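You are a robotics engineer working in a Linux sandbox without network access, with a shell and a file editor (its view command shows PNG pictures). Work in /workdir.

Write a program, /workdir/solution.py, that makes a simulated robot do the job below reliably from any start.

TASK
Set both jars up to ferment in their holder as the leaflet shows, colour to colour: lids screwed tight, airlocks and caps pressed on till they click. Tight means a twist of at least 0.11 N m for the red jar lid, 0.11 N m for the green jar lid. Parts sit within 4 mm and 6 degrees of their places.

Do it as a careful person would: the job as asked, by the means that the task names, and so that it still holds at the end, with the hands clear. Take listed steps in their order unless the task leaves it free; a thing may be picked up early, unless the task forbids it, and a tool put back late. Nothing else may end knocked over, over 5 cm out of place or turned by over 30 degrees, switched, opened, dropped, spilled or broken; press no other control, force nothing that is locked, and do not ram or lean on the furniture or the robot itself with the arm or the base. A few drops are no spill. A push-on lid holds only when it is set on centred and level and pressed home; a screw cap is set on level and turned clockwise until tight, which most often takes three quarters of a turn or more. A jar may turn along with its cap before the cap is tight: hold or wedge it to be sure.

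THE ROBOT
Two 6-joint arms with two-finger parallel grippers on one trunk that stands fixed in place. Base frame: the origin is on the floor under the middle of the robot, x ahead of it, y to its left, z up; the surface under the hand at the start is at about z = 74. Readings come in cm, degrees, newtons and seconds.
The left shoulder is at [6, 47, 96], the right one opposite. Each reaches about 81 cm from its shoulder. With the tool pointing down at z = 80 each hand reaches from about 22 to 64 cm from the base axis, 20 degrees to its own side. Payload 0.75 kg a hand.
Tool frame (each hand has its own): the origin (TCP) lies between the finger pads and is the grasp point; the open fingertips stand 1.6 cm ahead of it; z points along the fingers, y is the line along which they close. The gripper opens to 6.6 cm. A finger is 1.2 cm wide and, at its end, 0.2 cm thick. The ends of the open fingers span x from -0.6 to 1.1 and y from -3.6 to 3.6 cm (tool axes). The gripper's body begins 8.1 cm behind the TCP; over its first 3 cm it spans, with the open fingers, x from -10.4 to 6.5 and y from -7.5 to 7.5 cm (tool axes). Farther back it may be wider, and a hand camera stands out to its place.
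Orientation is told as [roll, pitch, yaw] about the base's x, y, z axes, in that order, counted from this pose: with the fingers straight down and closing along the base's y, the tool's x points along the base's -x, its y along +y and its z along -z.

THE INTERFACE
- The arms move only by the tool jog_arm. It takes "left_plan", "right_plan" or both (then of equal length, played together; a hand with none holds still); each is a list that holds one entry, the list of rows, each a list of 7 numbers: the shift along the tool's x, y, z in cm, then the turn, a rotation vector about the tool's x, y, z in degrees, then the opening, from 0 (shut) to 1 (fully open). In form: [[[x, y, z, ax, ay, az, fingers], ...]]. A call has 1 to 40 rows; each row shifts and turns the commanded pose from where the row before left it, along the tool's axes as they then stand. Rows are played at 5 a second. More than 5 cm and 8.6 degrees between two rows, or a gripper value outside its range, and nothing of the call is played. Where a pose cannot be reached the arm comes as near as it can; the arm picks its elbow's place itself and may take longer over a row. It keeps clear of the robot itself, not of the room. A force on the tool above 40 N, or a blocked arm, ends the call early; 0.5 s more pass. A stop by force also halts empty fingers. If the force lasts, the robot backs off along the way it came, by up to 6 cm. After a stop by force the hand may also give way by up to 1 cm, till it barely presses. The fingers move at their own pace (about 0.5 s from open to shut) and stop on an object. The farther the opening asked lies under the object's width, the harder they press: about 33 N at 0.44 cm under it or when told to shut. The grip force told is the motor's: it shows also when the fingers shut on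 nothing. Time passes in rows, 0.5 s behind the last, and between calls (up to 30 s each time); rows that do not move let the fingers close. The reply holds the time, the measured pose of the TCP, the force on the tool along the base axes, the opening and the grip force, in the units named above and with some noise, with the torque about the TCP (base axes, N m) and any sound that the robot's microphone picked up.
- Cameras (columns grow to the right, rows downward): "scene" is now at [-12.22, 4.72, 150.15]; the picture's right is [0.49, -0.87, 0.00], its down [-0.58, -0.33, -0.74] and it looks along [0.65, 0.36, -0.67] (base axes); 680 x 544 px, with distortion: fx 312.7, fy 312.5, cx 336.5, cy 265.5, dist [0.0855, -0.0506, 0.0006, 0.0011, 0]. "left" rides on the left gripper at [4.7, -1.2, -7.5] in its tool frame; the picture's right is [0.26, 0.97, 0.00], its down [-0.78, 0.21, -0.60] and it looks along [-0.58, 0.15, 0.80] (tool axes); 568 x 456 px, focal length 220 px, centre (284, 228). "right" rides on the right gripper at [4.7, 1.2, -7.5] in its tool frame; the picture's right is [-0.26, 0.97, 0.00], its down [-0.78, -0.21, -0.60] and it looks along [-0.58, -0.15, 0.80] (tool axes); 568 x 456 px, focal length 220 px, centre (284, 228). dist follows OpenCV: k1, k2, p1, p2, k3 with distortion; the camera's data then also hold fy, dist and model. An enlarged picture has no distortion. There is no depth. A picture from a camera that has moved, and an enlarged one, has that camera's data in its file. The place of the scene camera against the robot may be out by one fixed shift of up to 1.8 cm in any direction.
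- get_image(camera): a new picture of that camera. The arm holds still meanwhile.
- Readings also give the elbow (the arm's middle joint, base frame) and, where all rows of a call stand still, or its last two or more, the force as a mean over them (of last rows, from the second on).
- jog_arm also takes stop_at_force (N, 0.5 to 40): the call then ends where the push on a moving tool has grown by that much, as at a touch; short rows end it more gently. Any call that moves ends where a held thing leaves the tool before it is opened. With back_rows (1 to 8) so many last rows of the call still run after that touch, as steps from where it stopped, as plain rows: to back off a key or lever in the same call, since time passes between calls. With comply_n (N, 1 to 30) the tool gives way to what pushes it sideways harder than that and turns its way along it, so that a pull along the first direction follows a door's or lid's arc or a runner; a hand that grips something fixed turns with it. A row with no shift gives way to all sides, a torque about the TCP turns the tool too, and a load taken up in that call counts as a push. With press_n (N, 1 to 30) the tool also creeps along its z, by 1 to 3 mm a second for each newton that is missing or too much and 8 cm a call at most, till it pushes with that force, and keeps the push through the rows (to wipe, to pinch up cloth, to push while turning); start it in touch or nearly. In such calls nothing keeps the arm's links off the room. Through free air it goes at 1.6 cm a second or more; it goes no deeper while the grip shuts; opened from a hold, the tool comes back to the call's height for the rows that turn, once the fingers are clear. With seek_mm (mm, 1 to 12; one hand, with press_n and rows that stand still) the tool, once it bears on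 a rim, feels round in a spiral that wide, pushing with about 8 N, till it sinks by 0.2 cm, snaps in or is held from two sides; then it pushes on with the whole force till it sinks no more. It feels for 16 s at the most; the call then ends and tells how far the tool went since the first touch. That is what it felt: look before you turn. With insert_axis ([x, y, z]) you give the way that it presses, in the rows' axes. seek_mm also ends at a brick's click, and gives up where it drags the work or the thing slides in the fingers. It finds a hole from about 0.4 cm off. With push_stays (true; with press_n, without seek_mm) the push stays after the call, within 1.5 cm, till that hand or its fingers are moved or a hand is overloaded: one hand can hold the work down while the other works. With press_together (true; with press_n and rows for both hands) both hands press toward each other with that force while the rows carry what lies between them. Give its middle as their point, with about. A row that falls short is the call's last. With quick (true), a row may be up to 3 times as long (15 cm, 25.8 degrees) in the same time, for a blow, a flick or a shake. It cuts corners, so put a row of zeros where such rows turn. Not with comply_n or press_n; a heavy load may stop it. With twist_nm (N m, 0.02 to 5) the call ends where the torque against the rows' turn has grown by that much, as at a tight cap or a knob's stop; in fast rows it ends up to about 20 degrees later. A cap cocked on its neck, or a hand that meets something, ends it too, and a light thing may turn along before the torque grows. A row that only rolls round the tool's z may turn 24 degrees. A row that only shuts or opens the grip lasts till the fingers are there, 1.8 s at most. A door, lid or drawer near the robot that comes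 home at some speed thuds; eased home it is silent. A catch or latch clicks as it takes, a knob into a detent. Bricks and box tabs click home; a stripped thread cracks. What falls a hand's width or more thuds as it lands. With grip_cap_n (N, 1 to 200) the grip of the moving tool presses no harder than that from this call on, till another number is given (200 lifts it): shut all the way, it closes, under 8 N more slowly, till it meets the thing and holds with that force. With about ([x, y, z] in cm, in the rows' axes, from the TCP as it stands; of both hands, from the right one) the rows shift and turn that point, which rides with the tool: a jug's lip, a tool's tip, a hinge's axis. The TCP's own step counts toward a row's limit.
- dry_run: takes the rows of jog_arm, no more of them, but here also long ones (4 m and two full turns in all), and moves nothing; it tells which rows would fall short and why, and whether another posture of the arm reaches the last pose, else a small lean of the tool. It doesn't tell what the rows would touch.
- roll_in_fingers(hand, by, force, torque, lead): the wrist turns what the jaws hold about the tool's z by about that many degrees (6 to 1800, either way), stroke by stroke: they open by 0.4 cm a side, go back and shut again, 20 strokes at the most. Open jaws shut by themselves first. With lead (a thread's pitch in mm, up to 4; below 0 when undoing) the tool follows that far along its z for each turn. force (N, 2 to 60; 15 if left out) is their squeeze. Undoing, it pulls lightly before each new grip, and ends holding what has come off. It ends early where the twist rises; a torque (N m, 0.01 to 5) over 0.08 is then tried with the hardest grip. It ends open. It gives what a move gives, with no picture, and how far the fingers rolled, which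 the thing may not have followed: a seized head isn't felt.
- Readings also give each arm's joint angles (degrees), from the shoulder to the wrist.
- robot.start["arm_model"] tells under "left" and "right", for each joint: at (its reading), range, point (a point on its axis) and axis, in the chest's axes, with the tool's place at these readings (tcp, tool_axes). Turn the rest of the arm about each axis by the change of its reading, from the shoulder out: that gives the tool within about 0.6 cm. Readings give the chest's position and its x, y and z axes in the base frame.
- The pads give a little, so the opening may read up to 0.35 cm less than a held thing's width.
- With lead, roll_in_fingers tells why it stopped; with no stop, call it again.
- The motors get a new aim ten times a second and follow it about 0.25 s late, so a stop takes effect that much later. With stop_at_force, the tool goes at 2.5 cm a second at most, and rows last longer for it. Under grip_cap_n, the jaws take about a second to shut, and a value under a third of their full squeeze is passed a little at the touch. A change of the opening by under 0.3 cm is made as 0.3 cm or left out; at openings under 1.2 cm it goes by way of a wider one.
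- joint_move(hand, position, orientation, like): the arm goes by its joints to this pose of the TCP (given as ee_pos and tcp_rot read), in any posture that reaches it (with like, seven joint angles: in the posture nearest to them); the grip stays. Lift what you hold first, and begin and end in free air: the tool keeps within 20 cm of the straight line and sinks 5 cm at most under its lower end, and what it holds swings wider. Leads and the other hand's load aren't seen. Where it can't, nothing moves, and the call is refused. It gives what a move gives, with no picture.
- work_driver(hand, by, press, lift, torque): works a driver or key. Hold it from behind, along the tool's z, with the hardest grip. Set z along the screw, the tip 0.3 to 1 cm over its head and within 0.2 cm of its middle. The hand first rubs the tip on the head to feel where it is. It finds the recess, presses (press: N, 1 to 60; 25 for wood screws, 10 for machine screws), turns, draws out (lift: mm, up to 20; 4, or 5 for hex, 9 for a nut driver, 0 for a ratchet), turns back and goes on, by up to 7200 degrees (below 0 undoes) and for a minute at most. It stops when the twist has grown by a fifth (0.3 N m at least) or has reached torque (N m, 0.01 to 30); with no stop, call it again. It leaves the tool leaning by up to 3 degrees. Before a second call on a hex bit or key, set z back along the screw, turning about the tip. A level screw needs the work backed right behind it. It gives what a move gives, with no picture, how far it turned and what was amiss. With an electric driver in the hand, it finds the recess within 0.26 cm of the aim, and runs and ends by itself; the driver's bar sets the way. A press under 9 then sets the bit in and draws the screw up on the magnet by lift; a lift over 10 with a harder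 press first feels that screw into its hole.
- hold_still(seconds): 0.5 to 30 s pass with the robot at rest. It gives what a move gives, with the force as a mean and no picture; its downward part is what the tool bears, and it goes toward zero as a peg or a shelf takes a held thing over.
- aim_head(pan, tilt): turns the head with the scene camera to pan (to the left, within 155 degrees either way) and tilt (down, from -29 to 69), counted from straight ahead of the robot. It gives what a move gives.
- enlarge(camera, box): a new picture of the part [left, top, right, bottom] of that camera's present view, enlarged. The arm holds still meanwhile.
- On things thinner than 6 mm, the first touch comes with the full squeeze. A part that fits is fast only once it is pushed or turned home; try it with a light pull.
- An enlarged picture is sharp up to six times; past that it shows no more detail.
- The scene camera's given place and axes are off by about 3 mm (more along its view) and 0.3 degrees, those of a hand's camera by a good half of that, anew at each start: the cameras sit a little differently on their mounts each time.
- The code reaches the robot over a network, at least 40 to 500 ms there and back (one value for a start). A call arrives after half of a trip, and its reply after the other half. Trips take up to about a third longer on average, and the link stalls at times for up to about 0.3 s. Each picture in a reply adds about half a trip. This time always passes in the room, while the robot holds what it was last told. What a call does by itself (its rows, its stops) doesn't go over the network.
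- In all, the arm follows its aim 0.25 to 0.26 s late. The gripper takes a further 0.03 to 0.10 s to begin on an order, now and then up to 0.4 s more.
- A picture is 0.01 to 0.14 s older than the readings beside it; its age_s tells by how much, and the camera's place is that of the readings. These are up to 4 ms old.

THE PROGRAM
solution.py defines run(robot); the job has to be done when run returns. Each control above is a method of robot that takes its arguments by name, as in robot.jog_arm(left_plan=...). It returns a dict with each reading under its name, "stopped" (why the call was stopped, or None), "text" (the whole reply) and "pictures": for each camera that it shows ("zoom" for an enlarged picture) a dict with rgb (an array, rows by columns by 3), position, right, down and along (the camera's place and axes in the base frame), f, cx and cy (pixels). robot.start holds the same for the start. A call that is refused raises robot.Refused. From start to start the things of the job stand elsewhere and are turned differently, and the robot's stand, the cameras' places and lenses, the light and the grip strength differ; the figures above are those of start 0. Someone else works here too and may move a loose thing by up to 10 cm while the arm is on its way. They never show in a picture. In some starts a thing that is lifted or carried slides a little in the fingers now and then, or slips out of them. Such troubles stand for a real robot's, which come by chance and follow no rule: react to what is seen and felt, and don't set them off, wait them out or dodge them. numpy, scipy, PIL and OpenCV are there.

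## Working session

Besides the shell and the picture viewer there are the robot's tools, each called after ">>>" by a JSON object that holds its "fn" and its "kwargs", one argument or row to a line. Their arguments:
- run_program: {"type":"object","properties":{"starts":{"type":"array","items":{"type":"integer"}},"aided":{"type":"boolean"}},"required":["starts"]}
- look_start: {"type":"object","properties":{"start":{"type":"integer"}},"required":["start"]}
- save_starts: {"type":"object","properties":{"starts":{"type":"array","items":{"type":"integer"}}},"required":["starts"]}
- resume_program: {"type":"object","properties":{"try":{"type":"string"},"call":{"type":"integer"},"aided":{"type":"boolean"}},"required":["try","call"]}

Start 0 reads:
time_s: 0.0
left_ee_pos: [36.69, 44.39, 104.72]
left_tcp_rot: [0.1, 0.6, 0.0]
left_ft_force: [0.0, 0.1, 0.3]
left_torque: [0.02, -0.02, 0.0]
left_opening: 6.6
left_finger_force: 0.0
left_joint angles: [4.9, -9.3, 0.0, 102.9, 0.0, 87.0, 4.8]
left_elbow: [7.03, 46.91, 126.6]
right_ee_pos: [35.29, -2.08, 95.74]
right_tcp_rot: [-0.8, 0.5, 0.0]
right_ft_force: [-0.2, -0.4, 0.0]
right_torque: [0.01, 0.01, -0.01]
right_opening: 6.6
right_finger_force: 0.1
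right_joint angles: [56.9, 40.4, 0.0, 48.2, 0.0, 92.3, 56.8]
right_elbow: [19.09, -26.9, 115.0]
chest position: [0.02, -0.01, 96.01]
chest axes: [[1.0, 0.0, 0.0], [0.0, 1.0, 0.0], [0.0, 0.0, 1.0]]
head pan, tilt: [29.2, 41.9]
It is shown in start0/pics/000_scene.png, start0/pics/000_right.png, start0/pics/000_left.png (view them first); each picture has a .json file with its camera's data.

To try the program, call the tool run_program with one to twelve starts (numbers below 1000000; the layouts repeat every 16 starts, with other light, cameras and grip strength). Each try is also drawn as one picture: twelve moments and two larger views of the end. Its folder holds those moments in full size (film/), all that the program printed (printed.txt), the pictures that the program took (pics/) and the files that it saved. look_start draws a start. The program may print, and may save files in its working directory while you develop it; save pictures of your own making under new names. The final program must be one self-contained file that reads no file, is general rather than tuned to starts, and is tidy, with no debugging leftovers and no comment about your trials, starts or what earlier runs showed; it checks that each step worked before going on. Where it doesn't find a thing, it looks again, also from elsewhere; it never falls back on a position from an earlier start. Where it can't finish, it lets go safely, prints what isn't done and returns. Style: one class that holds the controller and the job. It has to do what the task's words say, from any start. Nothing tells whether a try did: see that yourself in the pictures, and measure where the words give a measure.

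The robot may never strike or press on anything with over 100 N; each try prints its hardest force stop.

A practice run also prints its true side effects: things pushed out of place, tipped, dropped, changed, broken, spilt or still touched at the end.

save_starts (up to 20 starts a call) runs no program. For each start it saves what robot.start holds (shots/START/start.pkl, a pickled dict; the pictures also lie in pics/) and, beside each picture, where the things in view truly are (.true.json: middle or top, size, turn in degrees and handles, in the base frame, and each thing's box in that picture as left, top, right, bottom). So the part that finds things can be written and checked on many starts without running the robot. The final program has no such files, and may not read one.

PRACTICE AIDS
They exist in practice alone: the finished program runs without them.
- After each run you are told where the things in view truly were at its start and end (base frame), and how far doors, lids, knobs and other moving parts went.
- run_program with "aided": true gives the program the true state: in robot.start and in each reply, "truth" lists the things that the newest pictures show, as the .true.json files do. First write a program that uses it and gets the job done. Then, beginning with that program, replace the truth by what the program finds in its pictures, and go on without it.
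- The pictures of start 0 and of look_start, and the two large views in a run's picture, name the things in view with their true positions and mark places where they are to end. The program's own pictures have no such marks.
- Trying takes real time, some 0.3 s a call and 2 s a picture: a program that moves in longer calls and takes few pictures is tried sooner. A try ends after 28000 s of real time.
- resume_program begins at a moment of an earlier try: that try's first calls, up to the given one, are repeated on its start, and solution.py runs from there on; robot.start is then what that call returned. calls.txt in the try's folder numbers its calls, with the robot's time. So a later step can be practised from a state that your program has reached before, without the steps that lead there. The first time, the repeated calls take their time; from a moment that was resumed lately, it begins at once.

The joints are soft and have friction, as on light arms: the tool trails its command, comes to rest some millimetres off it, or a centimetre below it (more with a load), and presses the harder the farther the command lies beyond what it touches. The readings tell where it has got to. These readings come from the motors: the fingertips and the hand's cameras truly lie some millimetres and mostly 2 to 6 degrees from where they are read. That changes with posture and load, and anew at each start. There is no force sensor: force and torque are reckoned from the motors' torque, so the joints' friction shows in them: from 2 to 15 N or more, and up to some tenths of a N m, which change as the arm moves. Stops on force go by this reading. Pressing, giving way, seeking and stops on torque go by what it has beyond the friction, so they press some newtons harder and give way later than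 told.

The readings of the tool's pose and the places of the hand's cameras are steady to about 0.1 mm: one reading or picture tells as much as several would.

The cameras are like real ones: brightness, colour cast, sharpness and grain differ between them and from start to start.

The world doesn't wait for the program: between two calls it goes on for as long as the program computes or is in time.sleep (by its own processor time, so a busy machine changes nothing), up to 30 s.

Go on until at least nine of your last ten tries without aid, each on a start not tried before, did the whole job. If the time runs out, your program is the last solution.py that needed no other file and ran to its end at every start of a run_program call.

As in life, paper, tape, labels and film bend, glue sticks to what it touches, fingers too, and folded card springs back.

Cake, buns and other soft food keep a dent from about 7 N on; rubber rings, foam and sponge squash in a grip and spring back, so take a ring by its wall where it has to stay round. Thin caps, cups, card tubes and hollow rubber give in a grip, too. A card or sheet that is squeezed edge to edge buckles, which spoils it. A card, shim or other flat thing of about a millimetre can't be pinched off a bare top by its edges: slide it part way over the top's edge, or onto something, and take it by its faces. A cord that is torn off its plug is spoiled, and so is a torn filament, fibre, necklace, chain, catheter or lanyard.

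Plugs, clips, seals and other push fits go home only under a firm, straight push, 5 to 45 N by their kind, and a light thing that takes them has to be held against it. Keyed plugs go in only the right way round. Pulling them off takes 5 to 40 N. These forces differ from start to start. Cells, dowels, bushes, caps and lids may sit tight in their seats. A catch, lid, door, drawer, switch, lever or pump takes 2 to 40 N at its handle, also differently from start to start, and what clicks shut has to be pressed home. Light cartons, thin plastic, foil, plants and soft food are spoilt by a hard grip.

```bash
cd /workdir; ls -laR . | head -50; cat start0/pics/*.json; nproc; python3 -V; python3 -c "import cv2, scipy, numpy; print(cv2.__version__, scipy.__version__, numpy.__version__)"; pip list 2>/dev/null
```

```text
.:
total 16
drwxr-xr-x  4 agent agent 4096 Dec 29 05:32 .
drwxr-xr-x 22 root  root  4096 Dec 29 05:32 ..
drwxr-xr-x  2 agent agent 4096 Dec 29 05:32 pics
drwxr-xr-x  3 agent agent 4096 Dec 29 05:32 start0

./pics:
total 8
drwxr-xr-x 2 agent agent 4096 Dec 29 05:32 .
drwxr-xr-x 4 agent agent 4096 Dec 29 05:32 ..

./start0:
total 12
drwxr-xr-x 3 agent agent 4096 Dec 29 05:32 .
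drwxr-xr-x 4 agent agent 4096 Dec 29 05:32 ..
drwxr-xr-x 2 agent agent 4096 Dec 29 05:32 pics

./start0/pics:
total 1316
drwxr-xr-x 2 agent agent   4096 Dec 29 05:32 .
drwxr-xr-x 3 agent agent   4096 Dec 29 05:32 ..
-rw-r--r-- 1 agent agent    195 Jan  1  1970 000_left.json
-rw-r--r-- 1 agent agent 369634 Jan  1  1970 000_left.png
-rw-r--r-- 1 agent agent    196 Jan  1  1970 000_right.json
-rw-r--r-- 1 agent agent 354727 Jan  1  1970 000_right.png
-rw-r--r-- 1 agent agent    274 Jan  1  1970 000_scene.json
-rw-r--r-- 1 agent agent 594067 Jan  1  1970 000_scene.png
{"position": [31.92, 43.17, 112.15], "right": [-0.2565, 0.9666, 0.0022], "down": [0.7815, 0.2061, 0.589], "along": [0.5688, 0.1528, -0.8081], "f": 220.2, "cx": 284.0, "cy": 228.0, "age_s": 0.087}{"position": [30.75, -0.68, 103.24], "right": [0.2547, 0.9669, -0.0165], "down": [0.781, -0.1955, 0.5931], "along": [0.5702, -0.164, -0.8049], "f": 220.2, "cx": 284.0, "cy": 228.0, "age_s": 0.085}{"position": [-12.22, 4.72, 150.15], "right": [0.4872, -0.8733, 0.0], "down": [-0.5834, -0.3255, -0.7441], "along": [0.6498, 0.3626, -0.6681], "f": 312.7, "cx": 336.5, "cy": 265.5, "fy": 312.5, "dist": [0.0855, -0.0506, 0.0006, 0.0011, 0], "model": "radial", "age_s": 0.087}2
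Python 3.13.15
4.12.0 1.16.1 2.3.5
```

View /workdir/start0/pics/000_scene.png

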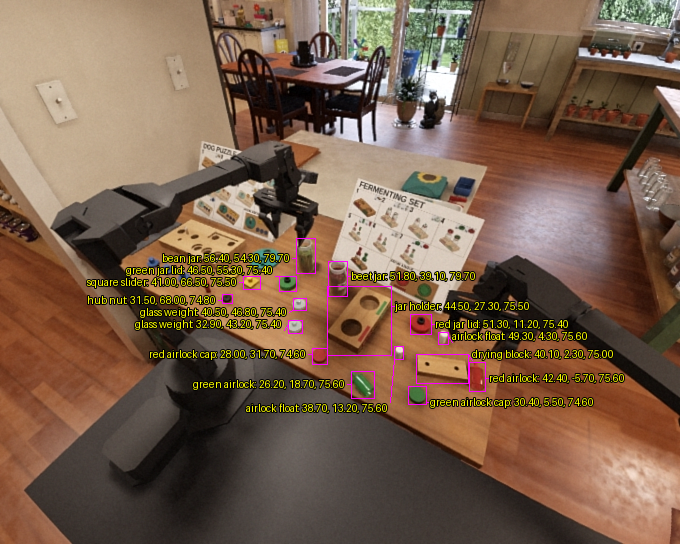

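View /workdir/start0/pics/000_right.png

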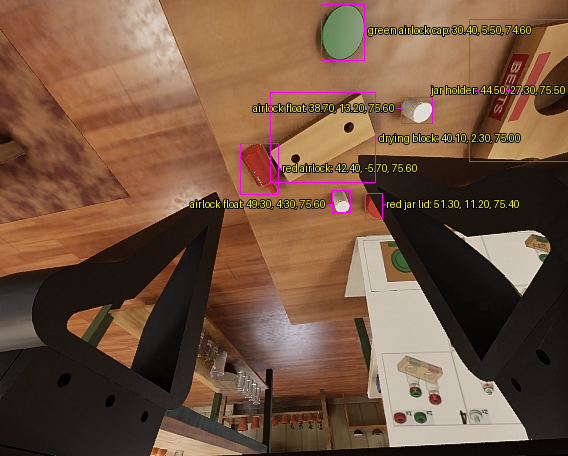

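View /workdir/start0/pics/000_left.png

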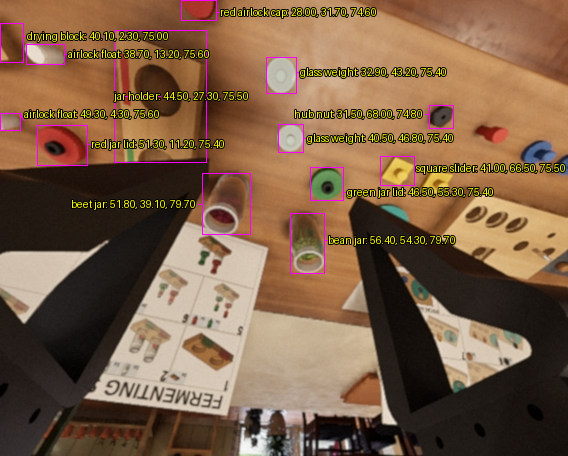

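>>> {"fn": "save_starts", "kwargs": {
  "starts": [0,1,2,3,4,5,6,7,8,9,10,11,12,13,14,15]
}}

```text
shots/0: start.pkl, pics/000_scene.true.json, pics/000_right.true.json, pics/000_left.true.json
shots/1: start.pkl, pics/000_scene.true.json, pics/000_right.true.json, pics/000_left.true.json
shots/2: start.pkl, pics/000_scene.true.json, pics/000_right.true.json, pics/000_left.true.json
shots/3: start.pkl, pics/000_scene.true.json, pics/000_right.true.json, pics/000_left.true.json
shots/4: start.pkl, pics/000_scene.true.json, pics/000_right.true.json, pics/000_left.true.json
shots/5: start.pkl, pics/000_scene.true.json, pics/000_right.true.json, pics/000_left.true.json
shots/6: start.pkl, pics/000_scene.true.json, pics/000_right.true.json, pics/000_left.true.json
shots/7: start.pkl, pics/000_scene.true.json, pics/000_right.true.json, pics/000_left.true.json
shots/8: start.pkl, pics/000_scene.true.json, pics/000_right.true.json, pics/000_left.true.json
shots/9: start.pkl, pics/000_scene.true.json, pics/000_right.true.json, pics/000_left.true.json
shots/10: start.pkl, pics/000_scene.true.json, pics/000_right.true.json, pics/000_left.true.json
shots/11: start.pkl, pics/000_scene.true.json, pics/000_right.true.json, pics/000_left.true.json
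shots/12: start.pkl, pics/000_scene.true.json, pics/000_right.true.json, pics/000_left.true.json
shots/13: start.pkl, pics/000_scene.true.json, pics/000_right.true.json, pics/000_left.true.json
shots/14: start.pkl, pics/000_scene.true.json, pics/000_right.true.json, pics/000_left.true.json
shots/15: start.pkl, pics/000_scene.true.json, pics/000_right.true.json, pics/000_left.true.json
```

>>> {"fn": "look_start", "kwargs": {
  "start": 1
}}

```text
time_s: 0.0
left_ee_pos: [31.82, 15.59, 106.2]
left_tcp_rot: [0.6, 0.4, 0.0]
left_ft_force: [-0.4, -0.3, -0.3]
left_torque: [-0.01, -0.01, -0.04]
left_opening: 6.6
left_finger_force: 0.1
left_joint angles: [50.6, 9.8, 0.0, 77.1, 0.0, 93.9, 50.5]
left_elbow: [13.01, 38.5, 124.5]
right_ee_pos: [32.65, -13.64, 102.85]
right_tcp_rot: [-0.6, 0.4, 0.1]
right_ft_force: [-0.3, -0.6, -0.5]
right_torque: [-0.03, -0.01, -0.02]
right_opening: 6.6
right_finger_force: 0.0
right_joint angles: [51.4, 13.9, 0.0, 77.8, 0.0, 89.1, 51.2]
right_elbow: [14.09, -36.89, 123.71]
chest position: [-0.01, 0.01, 95.99]
chest axes: [[1.0, 0.0, 0.0], [0.0, 1.0, 0.0], [0.0, 0.0, 1.0]]
head pan, tilt: [12.7, 53.2]
pictures: runs/002_start1/pics/000_scene.png, runs/002_start1/pics/000_right.png, runs/002_start1/pics/000_left.png
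```

```bash
cd /workdir; ls -R shots/0 runs; cat shots/0/pics/000_scene.true.json | python3 -m json.tool --compact; python3 - <<'E'
import pickle
d=pickle.load(open('shots/0/start.pkl','rb'))
for k,v in d.items():
    if k=='pictures':
        for c,p in v.items():
            print(c,{a:(b.shape if a=='rgb' else b) for a,b in p.items()})
    else: print(k,repr(v))
E
```

```text
runs:
002_start1

runs/002_start1:
pics

runs/002_start1/pics:
000_left.json
000_left.png
000_right.json
000_right.png
000_scene.json
000_scene.png

shots/0:
pics
start.pkl

shots/0/pics:
000_left.json
000_left.png
000_left.true.json
000_right.json
000_right.png
000_right.true.json
000_scene.json
000_scene.png
000_scene.true.json
{"time_s":0.0,"things":[{"name":"jar holder","centre":[44.5,27.3,75.5],"size":[21.0,10.0,3.0],"yaw":-4.0,"tilt":0,"foot_top_z":[74.0,77.0],"box":[327,286,391,355]},{"name":"beet jar","centre":[51.8,39.1,79.7],"size":[5.9,5.9,11.5],"yaw":-13.0,"tilt":0,"foot_top_z":[74.0,85.5],"box":[328,261,347,296]},{"name":"glass weight","centre":[32.9,43.2,75.4],"size":[4.1,4.1,2.9],"yaw":143.0,"tilt":0,"foot_top_z":[74.0,76.9],"box":[288,320,302,333]},{"name":"airlock float","centre":[38.7,13.2,75.6],"size":[2.0,2.0,3.2],"yaw":77.0,"tilt":0,"foot_top_z":[74.0,77.2],"box":[394,346,403,359]},{"name":"bean jar","centre":[56.4,54.3,79.7],"size":[5.9,5.9,11.5],"yaw":40.0,"tilt":0,"foot_top_z":[74.0,85.5],"box":[296,238,315,273]},{"name":"glass weight","centre":[40.5,46.8,75.4],"size":[4.1,4.1,2.9],"yaw":112.0,"tilt":0,"foot_top_z":[74.0,76.9],"box":[293,298,306,310]},{"name":"airlock float","centre":[49.3,4.3,75.6],"size":[2.0,2.0,3.2],"yaw":-167.0,"tilt":0,"foot_top_z":[74.0,77.2],"box":[438,332,448,344]},{"name":"red jar lid","centre":[51.3,11.2,75.4],"size":[5.9,5.9,2.9],"yaw":-27.0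,"tilt":0,"foot_top_z":[74.0,76.9],"box":[410,314,431,334]},{"name":"red airlock","centre":[42.4,-5.7,75.6],"size":[3.3,3.3,6.8],"yaw":-78.0,"tilt":90,"foot_top_z":[73.6,77.6],"box":[469,362,485,391]},{"name":"red airlock cap","centre":[28.0,31.7,74.6],"size":[4.0,4.0,1.3],"yaw":139.0,"tilt":0,"foot_top_z":[74.0,75.3],"box":[312,348,327,364]},{"name":"green jar lid","centre":[46.5,55.3,75.4],"size":[5.9,5.9,2.9],"yaw":165.0,"tilt":0,"foot_top_z":[74.0,76.9],"box":[279,276,296,291]},{"name":"green airlock","centre":[26.2,18.7,75.6],"size":[3.3,3.3,6.8],"yaw":67.0,"tilt":90,"foot_top_z":[74.0,77.3],"box":[351,371,374,398]},{"name":"green airlock cap","centre":[30.4,5.5,74.6],"size":[4.0,4.0,1.3],"yaw":119.0,"tilt":0,"foot_top_z":[74.0,75.3],"box":[408,386,426,404]},{"name":"drying block","centre":[40.1,2.3,75.0],"size":[12.0,5.0,2.0],"yaw":-71.0,"tilt":0,"foot_top_z":[74.0,76.0],"box":[416,354,468,383]},{"name":"square slider","centre":[41.0,66.5,75.5],"size":[4.0,4.0,3.1],"yaw":-96.0,"tilt":0,"foot_top_z":[74.0,77.1],"box":[243,276,260,289]},{"name":"hub nut","centre":[31.5,68.0,74.8],"size":[3.0,3.0,1.7],"yaw":0.0,"tilt":0,"foot_top_z":[74.0,75.7],"box":[222,294,232,303]}]}
stopped None
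text 'time_s: 0.0\nleft_ee_pos: [36.69, 44.39, 104.72]\nleft_tcp_rot: [0.1, 0.6, 0.0]\nleft_ft_force: [0.0, 0.1, 0.3]\nleft_torque: [0.02, -0.02, 0.0]\nleft_opening: 6.6\nleft_finger_force: 0.0\nleft_joint angles: [4.9, -9.3, 0.0, 102.9, 0.0, 87.0, 4.8]\nleft_elbow: [7.03, 46.91, 126.6]\nright_ee_pos: [35.29, -2.08, 95.74]\nright_tcp_rot: [-0.8, 0.5, 0.0]\nright_ft_force: [-0.2, -0.4, 0.0]\nright_torque: [0.01, 0.01, -0.01]\nright_opening: 6.6\nright_finger_force: 0.1\nright_joint angles: [56.9, 40.4, 0.0, 48.2, 0.0, 92.3, 56.8]\nright_elbow: [19.09, -26.9, 115.0]\nchest position: [0.02, -0.01, 96.01]\nchest axes: [[1.0, 0.0, 0.0], [0.0, 1.0, 0.0], [0.0, 0.0, 1.0]]\nhead pan, tilt: [29.2, 41.9]'
time_s 0.0
left_ee_pos [36.69, 44.39, 104.72]
left_tcp_rot [0.1, 0.6, 0.0]
left_ft_force [0.0, 0.1, 0.3]
left_torque [0.02, -0.02, 0.0]
left_opening 6.6
left_finger_force 0.0
left_joint angles [4.9, -9.3, 0.0, 102.9, 0.0, 87.0, 4.8]
left_elbow [7.03, 46.91, 126.6]
right_ee_pos [35.29, -2.08, 95.74]
right_tcp_rot [-0.8, 0.5, 0.0]
right_ft_force [-0.2, -0.4, 0.0]
right_torque [0.01, 0.01, -0.01]
right_opening 6.6
right_finger_force 0.1
right_joint angles [56.9, 40.4, 0.0, 48.2, 0.0, 92.3, 56.8]
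right_elbow [19.09, -26.9, 115.0]
chest position [0.02, -0.01, 96.01]
chest axes [[1.0, 0.0, 0.0], [0.0, 1.0, 0.0], [0.0, 0.0, 1.0]]
head pan, tilt [29.2, 41.9]
scene {'position': array([-12.22,   4.72, 150.15]), 'right': array([ 0.4872, -0.8733,  0.    ]), 'down': array([-0.5834, -0.3255, -0.7441]), 'along': array([ 0.6498,  0.3626, -0.6681]), 'f': 312.7, 'cx': 336.5, 'cy': 265.5, 'fy': 312.5, 'dist': array([ 0.0855, -0.0506,  0.0006,  0.0011,  0.    ]), 'model': 'radial', 'age_s': 0.087, 'rgb': (544, 680, 3)}
right {'position': array([ 30.75,  -0.68, 103.24]), 'right': array([ 0.2547,  0.9669, -0.0165]), 'down': array([ 0.781 , -0.1955,  0.5931]), 'along': array([ 0.5702, -0.164 , -0.8049]), 'f': 220.2, 'cx': 284.0, 'cy': 228.0, 'age_s': 0.085, 'rgb': (456, 568, 3)}
left {'position': array([ 31.92,  43.17, 112.15]), 'right': array([-0.2565,  0.9666,  0.0022]), 'down': array([0.7815, 0.2061, 0.589 ]), 'along': array([ 0.5688,  0.1528, -0.8081]), 'f': 220.2, 'cx': 284.0, 'cy': 228.0, 'age_s': 0.087, 'rgb': (456, 568, 3)}
arm_model {'left': {'at': [4.89, -9.27, 0.0, 102.88, -0.03, 87.01, 4.8], 'range': [[-175.0, 175.0], [-104.0, 70.0], [0.0, 0.0], [2.0, 178.0], [-175.0, 175.0], [-105.0, 126.0], [-175.0, 175.0]], 'point': [[6.0, 47.0, -4.8], [6.0, 47.0, 0.0], [6.0, 47.0, 0.0], [7.04, 46.91, 30.57], [26.93, 45.21, 29.31], [36.87, 44.36, 28.68], [36.76, 44.38, 18.21]], 'axis': [[0.0, 0.0, -1.0], [0.0852, 0.9964, 0.0], [0.0, 0.0, 0.0], [0.0852, 0.9964, 0.0], [-0.9944, 0.085, 0.0629], [0.0852, 0.9964, 0.0006], [0.0106, -0.0015, 0.9999]], 'slides': [False, False, False, False, False, False, False], 'tcp': [36.67, 44.39, 8.71], 'tool_axes': [[-1.0, 0.0007, 0.0098], [0.0007, 1.0, 0.0015], [-0.0098, 0.0015, -1.0]]}, 'right': {'at': [56.9, 40.38, 0.0, 48.22, 0.01, 92.32, 56.84], 'range':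 [[-175.0, 175.0], [-104.0, 70.0], [0.0, 0.0], [2.0, 178.0], [-175.0, 175.0], [-105.0, 126.0], [-175.0, 175.0]], 'point': [[6.0, -47.0, -4.81], [6.0, -47.0, 0.0], [6.0, -47.0, 0.0], [19.09, -26.92, 18.99], [30.01, -10.17, 19.48], [35.47, -1.79, 19.72], [35.38, -1.93, 9.25]], 'axis': [[0.0, 0.0, 1.0], [-0.8377, 0.5461, 0.0], [0.0, 0.0, 0.0], [-0.8377, 0.5461, 0.0], [0.5459, 0.8375, 0.0244], [-0.8377, 0.5461, 0.0002], [-0.0089, -0.0134, -0.9999]], 'slides': [False, False, False, False, False, False, False], 'tcp': [35.3, -2.06, -0.25], 'tool_axes': [[-1.0, -0.0001, 0.0081], [-0.0002, 0.9999, -0.0134], [-0.0081, -0.0134, -0.9999]]}}
```

View /workdir/runs/002_start1/pics/000_scene.png

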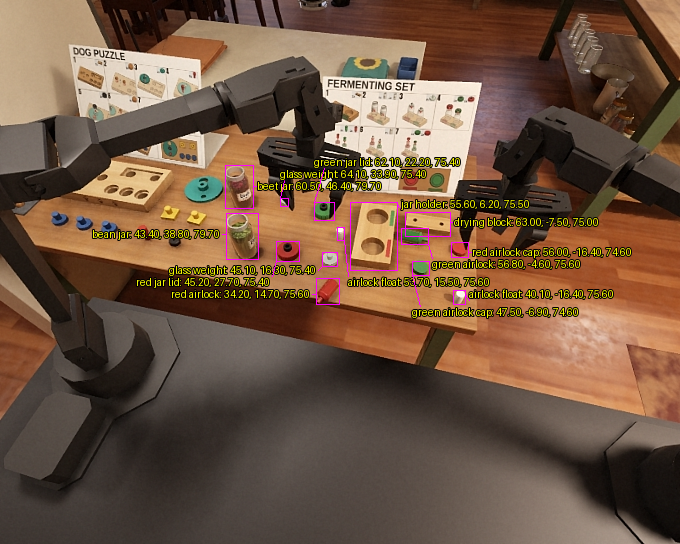

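```bash
cd /workdir; cat > solution.py <<'E'
def run(robot):
    for box in ([330,170,490,310],[335,175,415,245],[400,185,490,265],[330,225,410,295],[395,245,480,315],[270,230,370,340],[310,280,420,400],[390,300,500,410]):
        r=robot.enlarge(camera='scene',box=box)
        print(r['text'], {k:(v.shape if k=='rgb' else v) for k,v in r['pictures']['zoom'].items()})
E
python3 - <<'E'
import json
for s in range(16):
    d=json.load(open(f'/workdir/shots/{s}/pics/000_scene.true.json'))
    seen={}
    for c in ('scene','left','right'):
        for t in json.load(open(f'/workdir/shots/{s}/pics/000_{c}.true.json'))['things']:
            seen[(t['name'],tuple(t['centre']))]=t
    print('---',s)
    for k,t in sorted(seen.items()):
        print('  ',t['name'],t['centre'],t['size'],t['yaw'],t['tilt'],t['foot_top_z'], {k:v for k,v in t.items() if k not in('name','centre','size','yaw','tilt','foot_top_z','box')} or '')
E
```

```text
--- 0
   airlock float [38.7, 13.2, 75.6] [2.0, 2.0, 3.2] 77.0 0 [74.0, 77.2] 
   airlock float [49.3, 4.3, 75.6] [2.0, 2.0, 3.2] -167.0 0 [74.0, 77.2] 
   bean jar [56.4, 54.3, 79.7] [5.9, 5.9, 11.5] 40.0 0 [74.0, 85.5] 
   beet jar [51.8, 39.1, 79.7] [5.9, 5.9, 11.5] -13.0 0 [74.0, 85.5] 
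   drying block [40.1, 2.3, 75.0] [12.0, 5.0, 2.0] -71.0 0 [74.0, 76.0] 
   glass weight [32.9, 43.2, 75.4] [4.1, 4.1, 2.9] 143.0 0 [74.0, 76.9] 
   glass weight [40.5, 46.8, 75.4] [4.1, 4.1, 2.9] 112.0 0 [74.0, 76.9] 
   green airlock [26.2, 18.7, 75.6] [3.3, 3.3, 6.8] 67.0 90 [74.0, 77.3] 
   green airlock cap [30.4, 5.5, 74.6] [4.0, 4.0, 1.3] 119.0 0 [74.0, 75.3] 
   green jar lid [46.5, 55.3, 75.4] [5.9, 5.9, 2.9] 165.0 0 [74.0, 76.9] 
   hub nut [31.5, 68.0, 74.8] [3.0, 3.0, 1.7] 0.0 0 [74.0, 75.7] 
   jar holder [44.5, 27.3, 75.5] [21.0, 10.0, 3.0] -4.0 0 [74.0, 77.0] 
   red airlock [42.4, -5.7, 75.6] [3.3, 3.3, 6.8] -78.0 90 [73.6, 77.6] 
   red airlock cap [28.0, 31.7, 74.6] [4.0, 4.0, 1.3] 139.0 0 [74.0, 75.3] 
   red jar lid [51.3, 11.2, 75.4] [5.9, 5.9, 2.9] -27.0 0 [74.0, 76.9] 
   square slider [41.0, 66.5, 75.5] [4.0, 4.0, 3.1] -96.0 0 [74.0, 77.1] 
--- 1
   airlock float [40.1, -16.4, 75.6] [2.0, 2.0, 3.2] -61.0 0 [74.0, 77.2] 
   airlock float [53.7, 15.5, 75.6] [2.0, 2.0, 3.2] 106.0 0 [74.0, 77.2] 
   bean jar [43.4, 38.8, 79.7] [5.9, 5.9, 11.5] 8.0 0 [74.0, 85.5] 
   beet jar [60.5, 46.4, 79.7] [5.9, 5.9, 11.5] -37.0 0 [74.0, 85.5] 
   drying block [63.0, -7.5, 75.0] [12.0, 5.0, 2.0] -90.0 0 [74.0, 76.0] 
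   glass weight [45.1, 16.3, 75.4] [4.1, 4.1, 2.9] 154.0 0 [74.0, 76.9] 
   glass weight [64.1, 33.9, 75.4] [4.1, 4.1, 2.9] 110.0 0 [74.0, 76.9] 
   green airlock [56.8, -4.6, 75.6] [3.3, 3.3, 6.8] -96.0 90 [74.0, 77.3] 
   green airlock cap [47.5, -6.9, 74.6] [4.0, 4.0, 1.3] -36.0 0 [74.0, 75.3] 
   green jar lid [62.1, 22.2, 75.4] [5.9, 5.9, 2.9] -3.0 0 [74.0, 76.9] 
   jar holder [55.6, 6.2, 75.5] [21.0, 10.0, 3.0] 3.0 0 [74.0, 77.0] 
   red airlock [34.2, 14.7, 75.6] [3.3, 3.3, 6.8] 159.0 90 [74.0, 77.3] 
   red airlock cap [56.0, -16.4, 74.6] [4.0, 4.0, 1.3] -140.0 0 [74.0, 75.3] 
   red jar lid [45.2, 27.7, 75.4] [5.9, 5.9, 2.9] 169.0 0 [74.0, 76.9] 
--- 2
   airlock float [28.5, -20.8, 75.6] [2.0, 2.0, 3.2] -147.0 0 [74.0, 77.2] 
   airlock float [38.2, 18.2, 75.6] [2.0, 2.0, 3.2] 65.0 0 [74.0, 77.2] 
   bean jar [33.6, 25.7, 79.7] [5.9, 5.9, 11.5] 151.0 0 [74.0, 85.5] 
   beet jar [35.9, 1.2, 79.7] [5.9, 5.9, 11.5] -162.0 0 [74.0, 85.5] 
   drying block [53.0, -17.5, 75.0] [12.0, 5.0, 2.0] -90.0 0 [74.0, 76.0] 
   glass weight [37.5, 36.4, 75.4] [4.1, 4.1, 2.9] 26.0 0 [74.0, 76.9] 
   glass weight [57.6, 27.4, 75.4] [4.1, 4.1, 2.9] 23.0 0 [74.0, 76.9] 
   green airlock [46.5, -11.9, 75.6] [3.3, 3.3, 6.8] 79.0 90 [74.0, 77.3] 
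   green airlock cap [26.7, 3.7, 74.6] [4.0, 4.0, 1.3] 54.0 0 [74.0, 75.3] 
   green jar lid [28.8, 16.0, 75.4] [5.9, 5.9, 2.9] 165.0 0 [74.0, 76.9] 
   hub nut [31.5, 48.0, 74.8] [3.0, 3.0, 1.7] 0.0 0 [74.0, 75.7] 
   jar holder [50.3, 7.4, 75.5] [21.0, 10.0, 3.0] -110.0 0 [74.0, 77.0] 
   red airlock [60.9, -19.1, 75.6] [3.3, 3.3, 6.8] -115.0 90 [74.0, 77.3] 
   red airlock cap [39.0, -9.0, 74.6] [4.0, 4.0, 1.3] -103.0 0 [74.0, 75.3] 
   red jar lid [45.9, 28.5, 75.4] [5.9, 5.9, 2.9] 69.0 0 [74.0, 76.9] 
   square slider [41.0, 46.5, 75.5] [4.0, 4.0, 3.1] -96.0 0 [74.0, 77.1] 
--- 3
   airlock float [33.8, -14.7, 75.6] [2.0, 2.0, 3.2] -175.0 0 [74.0, 77.2] 
   airlock float [46.5, -12.7, 75.6] [2.0, 2.0, 3.2] 167.0 0 [74.0, 77.2] 
   bean jar [69.8, 39.4, 79.7] [5.9, 5.9, 11.5] -128.0 0 [74.0, 85.5] 
   beet jar [53.0, 26.8, 79.7] [5.9, 5.9, 11.5] 33.0 0 [74.0, 85.5] 
   drying block [53.0, -12.5, 75.0] [12.0, 5.0, 2.0] -90.0 0 [74.0, 76.0] 
   glass weight [24.3, 24.0, 75.4] [4.1, 4.1, 2.9] -150.0 0 [74.0, 76.9] 
   glass weight [43.2, 24.0, 75.4] [4.1, 4.1, 2.9] 113.0 0 [74.0, 76.9] 
   green airlock [33.1, -20.8, 75.6] [3.3, 3.3, 6.8] 142.0 90 [74.0, 77.3] 
   green airlock cap [38.7, -6.0, 74.6] [4.0, 4.0, 1.3] 46.0 0 [74.0, 75.3] 
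   green jar lid [35.5, 38.9, 75.4] [5.9, 5.9, 2.9] 33.0 0 [74.0, 76.9] 
   jar holder [46.3, 7.7, 75.5] [21.0, 10.0, 3.0] 155.0 0 [74.0, 77.0] 
   red airlock [44.0, -18.5, 75.6] [3.3, 3.3, 6.8] 166.0 90 [74.0, 77.3] 
   red airlock cap [27.7, 0.4, 74.6] [4.0, 4.0, 1.3] -36.0 0 [74.0, 75.3] 
   red jar lid [33.9, 23.3, 75.4] [5.9, 5.9, 2.9] 134.0 0 [74.0, 76.9] 
--- 4
   airlock float [26.9, 18.7, 75.6] [2.0, 2.0, 3.2] 32.0 0 [74.0, 77.2] 
   airlock float [33.5, -26.0, 75.6] [2.0, 2.0, 3.2] 170.0 0 [74.0, 77.2] 
   bean jar [55.4, 36.2, 79.7] [5.9, 5.9, 11.5] 138.0 0 [74.0, 85.5] 
   beet jar [38.2, 6.8, 79.7] [5.9, 5.9, 11.5] 83.0 0 [74.0, 85.5] 
   drying block [53.0, -17.5, 75.0] [12.0, 5.0, 2.0] -90.0 0 [74.0, 76.0] 
   glass weight [29.4, 38.5, 75.4] [4.1, 4.1, 2.9] -151.0 0 [74.0, 76.9] 
   glass weight [37.4, 15.2, 75.4] [4.1, 4.1, 2.9] -15.0 0 [74.0, 76.9] 
   green airlock [35.6, -12.7, 75.6] [3.3, 3.3, 6.8] 27.0 90 [74.0, 77.3] 
   green airlock cap [44.8, -9.6, 74.6] [4.0, 4.0, 1.3] 47.0 0 [74.0, 75.3] 
   green jar lid [43.2, 32.2, 75.4] [5.9, 5.9, 2.9] -118.0 0 [74.0, 76.9] 
   jar holder [50.9, 6.3, 75.5] [21.0, 10.0, 3.0] -74.0 0 [74.0, 77.0] 
   red airlock [44.0, -3.4, 75.6] [3.3, 3.3, 6.8] -85.0 90 [73.6, 77.6] 
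   red airlock cap [27.1, -4.4, 74.6] [4.0, 4.0, 1.3] -97.0 0 [74.0, 75.3] 
   red jar lid [27.7, 6.1, 75.4] [5.9, 5.9, 2.9] -130.0 0 [74.0, 76.9] 
   square slider [41.0, 46.5, 75.5] [4.0, 4.0, 3.1] -96.0 0 [74.0, 77.1] 
--- 5
   airlock float [51.8, 8.3, 75.6] [2.0, 2.0, 3.2] -146.0 0 [74.0, 77.2] 
   airlock float [56.6, 2.4, 75.6] [2.0, 2.0, 3.2] -66.0 0 [74.0, 77.2] 
   bean jar [53.1, 45.5, 79.7] [5.9, 5.9, 11.5] -140.0 0 [74.0, 85.5] 
   beet jar [53.3, 27.2, 79.7] [5.9, 5.9, 11.5] 179.0 0 [74.0, 85.5] 
   drying block [53.0, -7.5, 75.0] [12.0, 5.0, 2.0] -90.0 0 [74.0, 76.0] 
   glass weight [42.8, 29.2, 75.4] [4.1, 4.1, 2.9] 43.0 0 [74.0, 76.9] 
   glass weight [52.4, 13.9, 75.4] [4.1, 4.1, 2.9] 3.0 0 [74.0, 76.9] 
   green airlock [57.5, -6.5, 75.6] [3.3, 3.3, 6.8] -102.0 90 [74.0, 77.3] 
   green airlock cap [34.6, -12.2, 74.6] [4.0, 4.0, 1.3] -85.0 0 [74.0, 75.3] 
   green jar lid [33.6, 45.6, 75.4] [5.9, 5.9, 2.9] 73.0 0 [74.0, 76.9] 
   jar holder [35.3, 17.0, 75.5] [21.0, 10.0, 3.0] -7.0 0 [74.0, 77.0] 
   leaflet [73.0, 12.7, 87.3] [42.0, 19.3, 26.5] -86.0 0 [74.0, 100.5] 
   red airlock [40.8, -12.2, 75.6] [3.3, 3.3, 6.8] -74.0 90 [74.0, 77.3] 
   red airlock cap [33.3, 0.0, 74.6] [4.0, 4.0, 1.3] -44.0 0 [74.0, 75.3] 
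   red jar lid [33.6, 30.7, 75.4] [5.9, 5.9, 2.9] 143.0 0 [74.0, 76.9] 
   square slider [41.0, 56.5, 75.5] [4.0, 4.0, 3.1] -96.0 0 [74.0, 77.1] 
--- 6
   airlock float [33.6, 21.6, 75.6] [2.0, 2.0, 3.2] -173.0 0 [74.0, 77.2] 
   airlock float [35.0, -16.2, 75.6] [2.0, 2.0, 3.2] -97.0 0 [74.0, 77.2] 
   bean jar [55.9, 40.7, 79.7] [5.9, 5.9, 11.5] 161.0 0 [74.0, 85.5] 
   beet jar [41.9, 29.3, 79.7] [5.9, 5.9, 11.5] -156.0 0 [74.0, 85.5] 
   drying block [48.0, -12.5, 75.0] [12.0, 5.0, 2.0] -90.0 0 [74.0, 76.0] 
   glass weight [29.2, 1.8, 75.4] [4.1, 4.1, 2.9] -146.0 0 [74.0, 76.9] 
   glass weight [41.3, 41.7, 75.4] [4.1, 4.1, 2.9] -45.0 0 [74.0, 76.9] 
   green airlock [22.9, -20.5, 75.6] [3.3, 3.3, 6.8] 67.0 90 [74.0, 77.3] 
   green airlock cap [26.4, 9.3, 74.6] [4.0, 4.0, 1.3] -47.0 0 [74.0, 75.3] 
   green jar lid [27.9, 42.9, 75.4] [5.9, 5.9, 2.9] 113.0 0 [74.0, 76.9] 
   jar holder [45.6, 7.6, 75.5] [21.0, 10.0, 3.0] 96.0 0 [74.0, 77.0] 
   red airlock [24.9, 19.7, 75.6] [3.3, 3.3, 6.8] -63.0 90 [74.0, 77.3] 
   red airlock cap [27.4, -8.8, 74.6] [4.0, 4.0, 1.3] -89.0 0 [74.0, 75.3] 
   red jar lid [28.4, 29.6, 75.4] [5.9, 5.9, 2.9] -167.0 0 [74.0, 76.9] 
   spinner lid [48.0, 55.0, 75.2] [11.2, 11.2, 2.5] -65.0 0 [74.0, 76.5] 
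   square slider [36.0, 51.5, 75.5] [4.0, 4.0, 3.1] -96.0 0 [74.0, 77.1] 
--- 7
   airlock float [46.0, -5.9, 75.6] [2.0, 2.0, 3.2] -87.0 0 [74.0, 77.2] 
   airlock float [50.2, -12.6, 75.6] [2.0, 2.0, 3.2] -169.0 0 [74.0, 77.2] 
   bean jar [57.9, 44.5, 79.7] [5.9, 5.9, 11.5] 29.0 0 [74.0, 85.5] 
   beet jar [49.0, 31.8, 79.7] [5.9, 5.9, 11.5] 171.0 0 [74.0, 85.5] 
   drying block [58.0, -2.5, 75.0] [12.0, 5.0, 2.0] -90.0 0 [74.0, 76.0] 
   glass weight [47.0, 41.6, 75.4] [4.1, 4.1, 2.9] -146.0 0 [74.0, 76.9] 
   glass weight [58.2, 30.9, 75.4] [4.1, 4.1, 2.9] -4.0 0 [74.0, 76.9] 
   green airlock [64.4, -8.4, 75.6] [3.3, 3.3, 6.8] 74.0 90 [74.0, 77.3] 
   green airlock cap [33.4, 10.8, 74.6] [4.0, 4.0, 1.3] 14.0 0 [74.0, 75.3] 
   green jar lid [34.3, 38.8, 75.4] [5.9, 5.9, 2.9] -39.0 0 [74.0, 76.9] 
   jar holder [51.6, 16.8, 75.5] [21.0, 10.0, 3.0] -169.0 0 [74.0, 77.0] 
   red airlock [37.0, 30.3, 75.6] [3.3, 3.3, 6.8] -10.0 90 [74.0, 77.3] 
   red airlock cap [33.8, -12.6, 74.6] [4.0, 4.0, 1.3] -8.0 0 [74.0, 75.3] 
   red jar lid [38.7, 51.9, 75.4] [5.9, 5.9, 2.9] 55.0 0 [74.0, 76.9] 
--- 8
   airlock float [37.0, -22.8, 75.6] [2.0, 2.0, 3.2] 109.0 0 [74.0, 77.2] 
   airlock float [55.9, -25.4, 75.6] [2.0, 2.0, 3.2] -110.0 0 [74.0, 77.2] 
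   bean jar [38.8, 10.7, 79.7] [5.9, 5.9, 11.5] -105.0 0 [74.0, 85.5] 
   beet jar [57.0, 29.9, 79.7] [5.9, 5.9, 11.5] 93.0 0 [74.0, 85.5] 
   drying block [58.0, -12.5, 75.0] [12.0, 5.0, 2.0] -90.0 0 [74.0, 76.0] 
   glass weight [46.6, 35.7, 75.4] [4.1, 4.1, 2.9] 86.0 0 [74.0, 76.9] 
   glass weight [47.9, 43.0, 75.4] [4.1, 4.1, 2.9] -51.0 0 [74.0, 76.9] 
   green airlock [40.1, -17.5, 75.6] [3.3, 3.3, 6.8] -2.0 90 [74.0, 77.3] 
   green airlock cap [36.7, -4.4, 74.6] [4.0, 4.0, 1.3] 10.0 0 [74.0, 75.3] 
   green jar lid [34.7, 34.8, 75.4] [5.9, 5.9, 2.9] -51.0 0 [74.0, 76.9] 
   jar holder [52.7, 12.7, 75.5] [21.0, 10.0, 3.0] 102.0 0 [74.0, 77.0] 
   red airlock [58.5, -3.3, 75.6] [3.3, 3.3, 6.8] -18.0 90 [74.0, 77.3] 
   red airlock cap [44.5, -3.3, 74.6] [4.0, 4.0, 1.3] -63.0 0 [74.0, 75.3] 
   red jar lid [39.1, 21.9, 75.4] [5.9, 5.9, 2.9] 134.0 0 [74.0, 76.9] 
--- 9
   airlock float [39.4, -14.1, 75.6] [2.0, 2.0, 3.2] 87.0 0 [74.0, 77.2] 
   airlock float [55.7, -23.3, 75.6] [2.0, 2.0, 3.2] -86.0 0 [74.0, 77.2] 
   bean jar [60.2, 36.1, 79.7] [5.9, 5.9, 11.5] 138.0 0 [74.0, 85.5] 
   beet jar [42.0, 22.9, 79.7] [5.9, 5.9, 11.5] 91.0 0 [74.0, 85.5] 
   drying block [63.0, -17.5, 75.0] [12.0, 5.0, 2.0] -90.0 0 [74.0, 76.0] 
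   glass weight [43.4, -3.7, 75.4] [4.1, 4.1, 2.9] 10.0 0 [74.0, 76.9] 
   glass weight [49.9, 32.5, 75.4] [4.1, 4.1, 2.9] -154.0 0 [74.0, 76.9] 
   green airlock [49.8, -22.7, 75.6] [3.3, 3.3, 6.8] 76.0 90 [74.0, 77.3] 
   green airlock cap [40.8, -25.4, 74.6] [4.0, 4.0, 1.3] 159.0 0 [74.0, 75.3] 
   green jar lid [39.7, 34.5, 75.4] [5.9, 5.9, 2.9] 151.0 0 [74.0, 76.9] 
   jar holder [58.4, 13.6, 75.5] [21.0, 10.0, 3.0] -1.0 0 [74.0, 77.0] 
   red airlock [64.0, -3.1, 75.6] [3.3, 3.3, 6.8] -24.0 90 [74.0, 77.3] 
   red airlock cap [49.0, -10.5, 74.6] [4.0, 4.0, 1.3] 43.0 0 [74.0, 75.3] 
   red jar lid [56.0, 24.2, 75.4] [5.9, 5.9, 2.9] -103.0 0 [74.0, 76.9] 
--- 10
   airlock float [29.9, 2.4, 75.6] [2.0, 2.0, 3.2] -82.0 0 [74.0, 77.2] 
   airlock float [33.7, -13.4, 75.6] [2.0, 2.0, 3.2] 140.0 0 [74.0, 77.2] 
   bean jar [59.5, 40.1, 79.7] [5.9, 5.9, 11.5] -156.0 0 [74.0, 85.5] 
   beet jar [37.0, 38.3, 79.7] [5.9, 5.9, 11.5] -177.0 0 [74.0, 85.5] 
   drying block [48.0, -12.5, 75.0] [12.0, 5.0, 2.0] -90.0 0 [74.0, 76.0] 
   glass weight [25.9, 42.7, 75.4] [4.1, 4.1, 2.9] -22.0 0 [74.0, 76.9] 
   glass weight [29.4, 24.4, 75.4] [4.1, 4.1, 2.9] 85.0 0 [74.0, 76.9] 
   green airlock [47.0, -21.1, 75.6] [3.3, 3.3, 6.8] 139.0 90 [74.0, 77.3] 
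   green airlock cap [63.4, -16.8, 74.6] [4.0, 4.0, 1.3] 94.0 0 [74.0, 75.3] 
   green jar lid [30.0, 14.4, 75.4] [5.9, 5.9, 2.9] 90.0 0 [74.0, 76.9] 
   jar holder [44.1, 8.1, 75.5] [21.0, 10.0, 3.0] -98.0 0 [74.0, 77.0] 
   leaflet [65.9, 10.0, 87.3] [42.0, 19.3, 26.5] -90.0 0 [74.0, 100.5] 
   red airlock [54.2, -14.5, 75.6] [3.3, 3.3, 6.8] 165.0 90 [74.0, 77.3] 
   red airlock cap [25.4, -14.7, 74.6] [4.0, 4.0, 1.3] 122.0 0 [74.0, 75.3] 
   red jar lid [48.3, 26.9, 75.4] [5.9, 5.9, 2.9] 146.0 0 [74.0, 76.9] 
--- 11
   airlock float [33.2, 0.5, 75.6] [2.0, 2.0, 3.2] 159.0 0 [74.0, 77.2] 
   airlock float [40.0, -4.3, 75.6] [2.0, 2.0, 3.2] -55.0 0 [74.0, 77.2] 
   bean jar [42.5, 32.6, 79.7] [5.9, 5.9, 11.5] -171.0 0 [74.0, 85.5] 
   beet jar [53.7, 29.6, 79.7] [5.9, 5.9, 11.5] 94.0 0 [74.0, 85.5] 
   drying block [53.5, -11.5, 75.0] [12.0, 5.0, 2.0] -86.0 0 [74.0, 76.0] 
   glass weight [29.0, 23.4, 75.4] [4.1, 4.1, 2.9] 6.0 0 [74.0, 76.9] 
   glass weight [33.5, 31.3, 75.4] [4.1, 4.1, 2.9] -103.0 0 [74.0, 76.9] 
   green airlock [61.9, -21.7, 75.7] [3.3, 3.3, 6.8] 90.0 90 [73.9, 77.4] 
   green airlock cap [32.8, -6.1, 74.6] [4.0, 4.0, 1.3] 82.0 0 [74.0, 75.3] 
   green jar lid [38.3, 41.6, 75.4] [5.9, 5.9, 2.9] -119.0 0 [74.0, 76.9] 
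   jar holder [47.5, 12.0, 75.5] [21.0, 10.0, 3.0] -104.0 0 [74.0, 77.0] 
   leaflet [73.1, 6.5, 87.3] [42.0, 19.3, 26.5] -88.0 0 [74.0, 100.5] 
   red airlock [39.5, -18.2, 75.6] [3.3, 3.3, 6.8] 40.0 90 [74.0, 77.3] 
   red airlock cap [27.9, 7.2, 74.6] [4.0, 4.0, 1.3] -6.0 0 [74.0, 75.3] 
   red jar lid [67.1, 35.7, 75.4] [5.9, 5.9, 2.9] -138.0 0 [74.0, 76.9] 
   square slider [41.0, 51.5, 75.5] [4.0, 4.0, 3.1] -96.0 0 [74.0, 77.1] 
--- 12
   airlock float [30.3, -16.0, 75.6] [2.0, 2.0, 3.2] -61.0 0 [74.0, 77.2] 
   airlock float [34.8, -12.5, 75.6] [2.0, 2.0, 3.2] 142.0 0 [74.0, 77.2] 
   bean jar [53.8, 26.7, 79.7] [5.9, 5.9, 11.5] -104.0 0 [74.0, 85.5] 
   beet jar [44.5, 30.5, 79.7] [5.9, 5.9, 11.5] 102.0 0 [74.0, 85.5] 
   drying block [53.0, -12.5, 75.0] [12.0, 5.0, 2.0] -90.0 0 [74.0, 76.0] 
   glass weight [33.9, 31.3, 75.4] [4.1, 4.1, 2.9] -9.0 0 [74.0, 76.9] 
   glass weight [36.7, 42.1, 75.4] [4.1, 4.1, 2.9] 115.0 0 [74.0, 76.9] 
   green airlock [41.4, -18.8, 75.6] [3.3, 3.3, 6.8] -58.0 90 [74.0, 77.3] 
   green airlock cap [56.7, 2.3, 74.6] [4.0, 4.0, 1.3] -95.0 0 [74.0, 75.3] 
   green jar lid [31.3, 14.9, 75.4] [5.9, 5.9, 2.9] 143.0 0 [74.0, 76.9] 
   jar holder [45.2, 9.3, 75.5] [21.0, 10.0, 3.0] -75.0 0 [74.0, 77.0] 
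   leaflet [72.2, 16.4, 87.3] [42.0, 19.3, 26.5] -86.0 0 [74.0, 100.5] 
   red airlock [35.7, -6.2, 75.6] [3.3, 3.3, 6.8] 12.0 90 [74.0, 77.3] 
   red airlock cap [63.7, -17.6, 74.6] [4.0, 4.0, 1.3] 83.0 0 [74.0, 75.3] 
   red jar lid [31.8, 4.9, 75.4] [5.9, 5.9, 2.9] -27.0 0 [74.0, 76.9] 
--- 13
   airlock float [38.5, 0.3, 75.6] [2.0, 2.0, 3.2] 106.0 0 [74.0, 77.2] 
   airlock float [63.5, 18.0, 75.6] [2.0, 2.0, 3.2] -171.0 0 [74.0, 77.2] 
   bean jar [62.9, 41.5, 79.7] [5.9, 5.9, 11.5] 157.0 0 [74.0, 85.5] 
   beet jar [59.5, 27.9, 79.7] [5.9, 5.9, 11.5] -83.0 0 [74.0, 85.5] 
   drying block [58.0, -12.5, 75.0] [12.0, 5.0, 2.0] -90.0 0 [74.0, 76.0] 
   glass weight [33.9, 40.0, 75.4] [4.1, 4.1, 2.9] -34.0 0 [74.0, 76.9] 
   glass weight [48.7, 26.1, 75.4] [4.1, 4.1, 2.9] -82.0 0 [74.0, 76.9] 
   green airlock [51.8, -24.4, 75.6] [3.3, 3.3, 6.8] -54.0 90 [74.0, 77.3] 
   green airlock cap [37.6, -19.1, 74.6] [4.0, 4.0, 1.3] 143.0 0 [74.0, 75.3] 
   green jar lid [49.1, 38.8, 75.4] [5.9, 5.9, 2.9] 23.0 0 [74.0, 76.9] 
   jar holder [51.1, 7.7, 75.5] [21.0, 10.0, 3.0] -87.0 0 [74.0, 77.0] 
   red airlock [49.5, -9.1, 75.6] [3.3, 3.3, 6.8] 70.0 90 [74.0, 77.3] 
   red airlock cap [38.6, -9.3, 74.6] [4.0, 4.0, 1.3] -180.0 0 [74.0, 75.3] 
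   red jar lid [36.7, 24.0, 75.4] [5.9, 5.9, 2.9] 59.0 0 [74.0, 76.9] 
--- 14
   airlock float [32.0, -6.2, 75.6] [2.0, 2.0, 3.2] 125.0 0 [74.0, 77.2] 
   airlock float [34.6, -17.1, 75.6] [2.0, 2.0, 3.2] -18.0 0 [74.0, 77.2] 
   bean jar [64.6, 40.5, 79.7] [5.9, 5.9, 11.5] 22.0 0 [74.0, 85.5] 
   beet jar [46.2, 35.2, 79.7] [5.9, 5.9, 11.5] -55.0 0 [74.0, 85.5] 
   drying block [53.0, -12.5, 75.0] [12.0, 5.0, 2.0] -90.0 0 [74.0, 76.0] 
   glass weight [29.8, 2.4, 75.4] [4.1, 4.1, 2.9] -62.0 0 [74.0, 76.9] 
   glass weight [36.3, 32.2, 75.4] [4.1, 4.1, 2.9] 82.0 0 [74.0, 76.9] 
   green airlock [42.4, -7.9, 75.6] [3.3, 3.3, 6.8] 166.0 90 [74.0, 77.3] 
   green airlock cap [31.7, 16.8, 74.6] [4.0, 4.0, 1.3] -156.0 0 [74.0, 75.3] 
   green jar lid [43.7, 26.2, 75.4] [5.9, 5.9, 2.9] 179.0 0 [74.0, 76.9] 
   jar holder [46.3, 9.6, 75.5] [21.0, 10.0, 3.0] -84.0 0 [74.0, 77.0] 
   leaflet [71.7, 12.6, 87.3] [42.0, 19.3, 26.5] -84.0 0 [74.0, 100.5] 
   red airlock [50.6, -22.1, 75.6] [3.3, 3.3, 6.8] 119.0 90 [74.0, 77.3] 
   red airlock cap [31.2, -11.8, 74.6] [4.0, 4.0, 1.3] -173.0 0 [74.0, 75.3] 
   red jar lid [30.2, 43.7, 75.4] [5.9, 5.9, 2.9] -103.0 0 [74.0, 76.9] 
   square slider [41.0, 51.5, 75.5] [4.0, 4.0, 3.1] -96.0 0 [74.0, 77.1] 
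--- 15
   airlock float [38.8, -14.9, 75.6] [2.0, 2.0, 3.2] -52.0 0 [74.0, 77.2] 
   airlock float [38.8, -9.1, 75.6] [2.0, 2.0, 3.2] -129.0 0 [74.0, 77.2] 
   bean jar [74.7, 43.2, 79.7] [5.9, 5.9, 11.5] 153.0 0 [74.0, 85.5] 
   beet jar [50.9, 32.0, 79.7] [5.9, 5.9, 11.5] -123.0 0 [74.0, 85.5] 
   drying block [58.0, -7.5, 75.0] [12.0, 5.0, 2.0] -90.0 0 [74.0, 76.0] 
   glass weight [33.3, 45.1, 75.4] [4.1, 4.1, 2.9] -51.0 0 [74.0, 76.9] 
   glass weight [58.6, 41.0, 75.4] [4.1, 4.1, 2.9] -120.0 0 [74.0, 76.9] 
   green airlock [48.1, -7.1, 75.6] [3.3, 3.3, 6.8] -62.0 90 [74.0, 77.3] 
   green airlock cap [46.6, -16.9, 74.6] [4.0, 4.0, 1.3] 90.0 0 [74.0, 75.3] 
   green jar lid [41.1, 47.3, 75.4] [5.9, 5.9, 2.9] 7.0 0 [74.0, 76.9] 
   jar holder [51.7, 10.9, 75.5] [21.0, 10.0, 3.0] 148.0 0 [74.0, 77.0] 
   leaflet [76.5, 16.2, 87.3] [42.0, 19.3, 26.5] -93.0 0 [74.0, 100.5] 
   red airlock [62.5, 29.7, 75.6] [3.3, 3.3, 6.8] 92.0 90 [74.0, 77.3] 
   red airlock cap [34.2, 10.3, 74.6] [4.0, 4.0, 1.3] 154.0 0 [74.0, 75.3] 
   red jar lid [37.3, 31.9, 75.4] [5.9, 5.9, 2.9] 11.0 0 [74.0, 76.9] 
```

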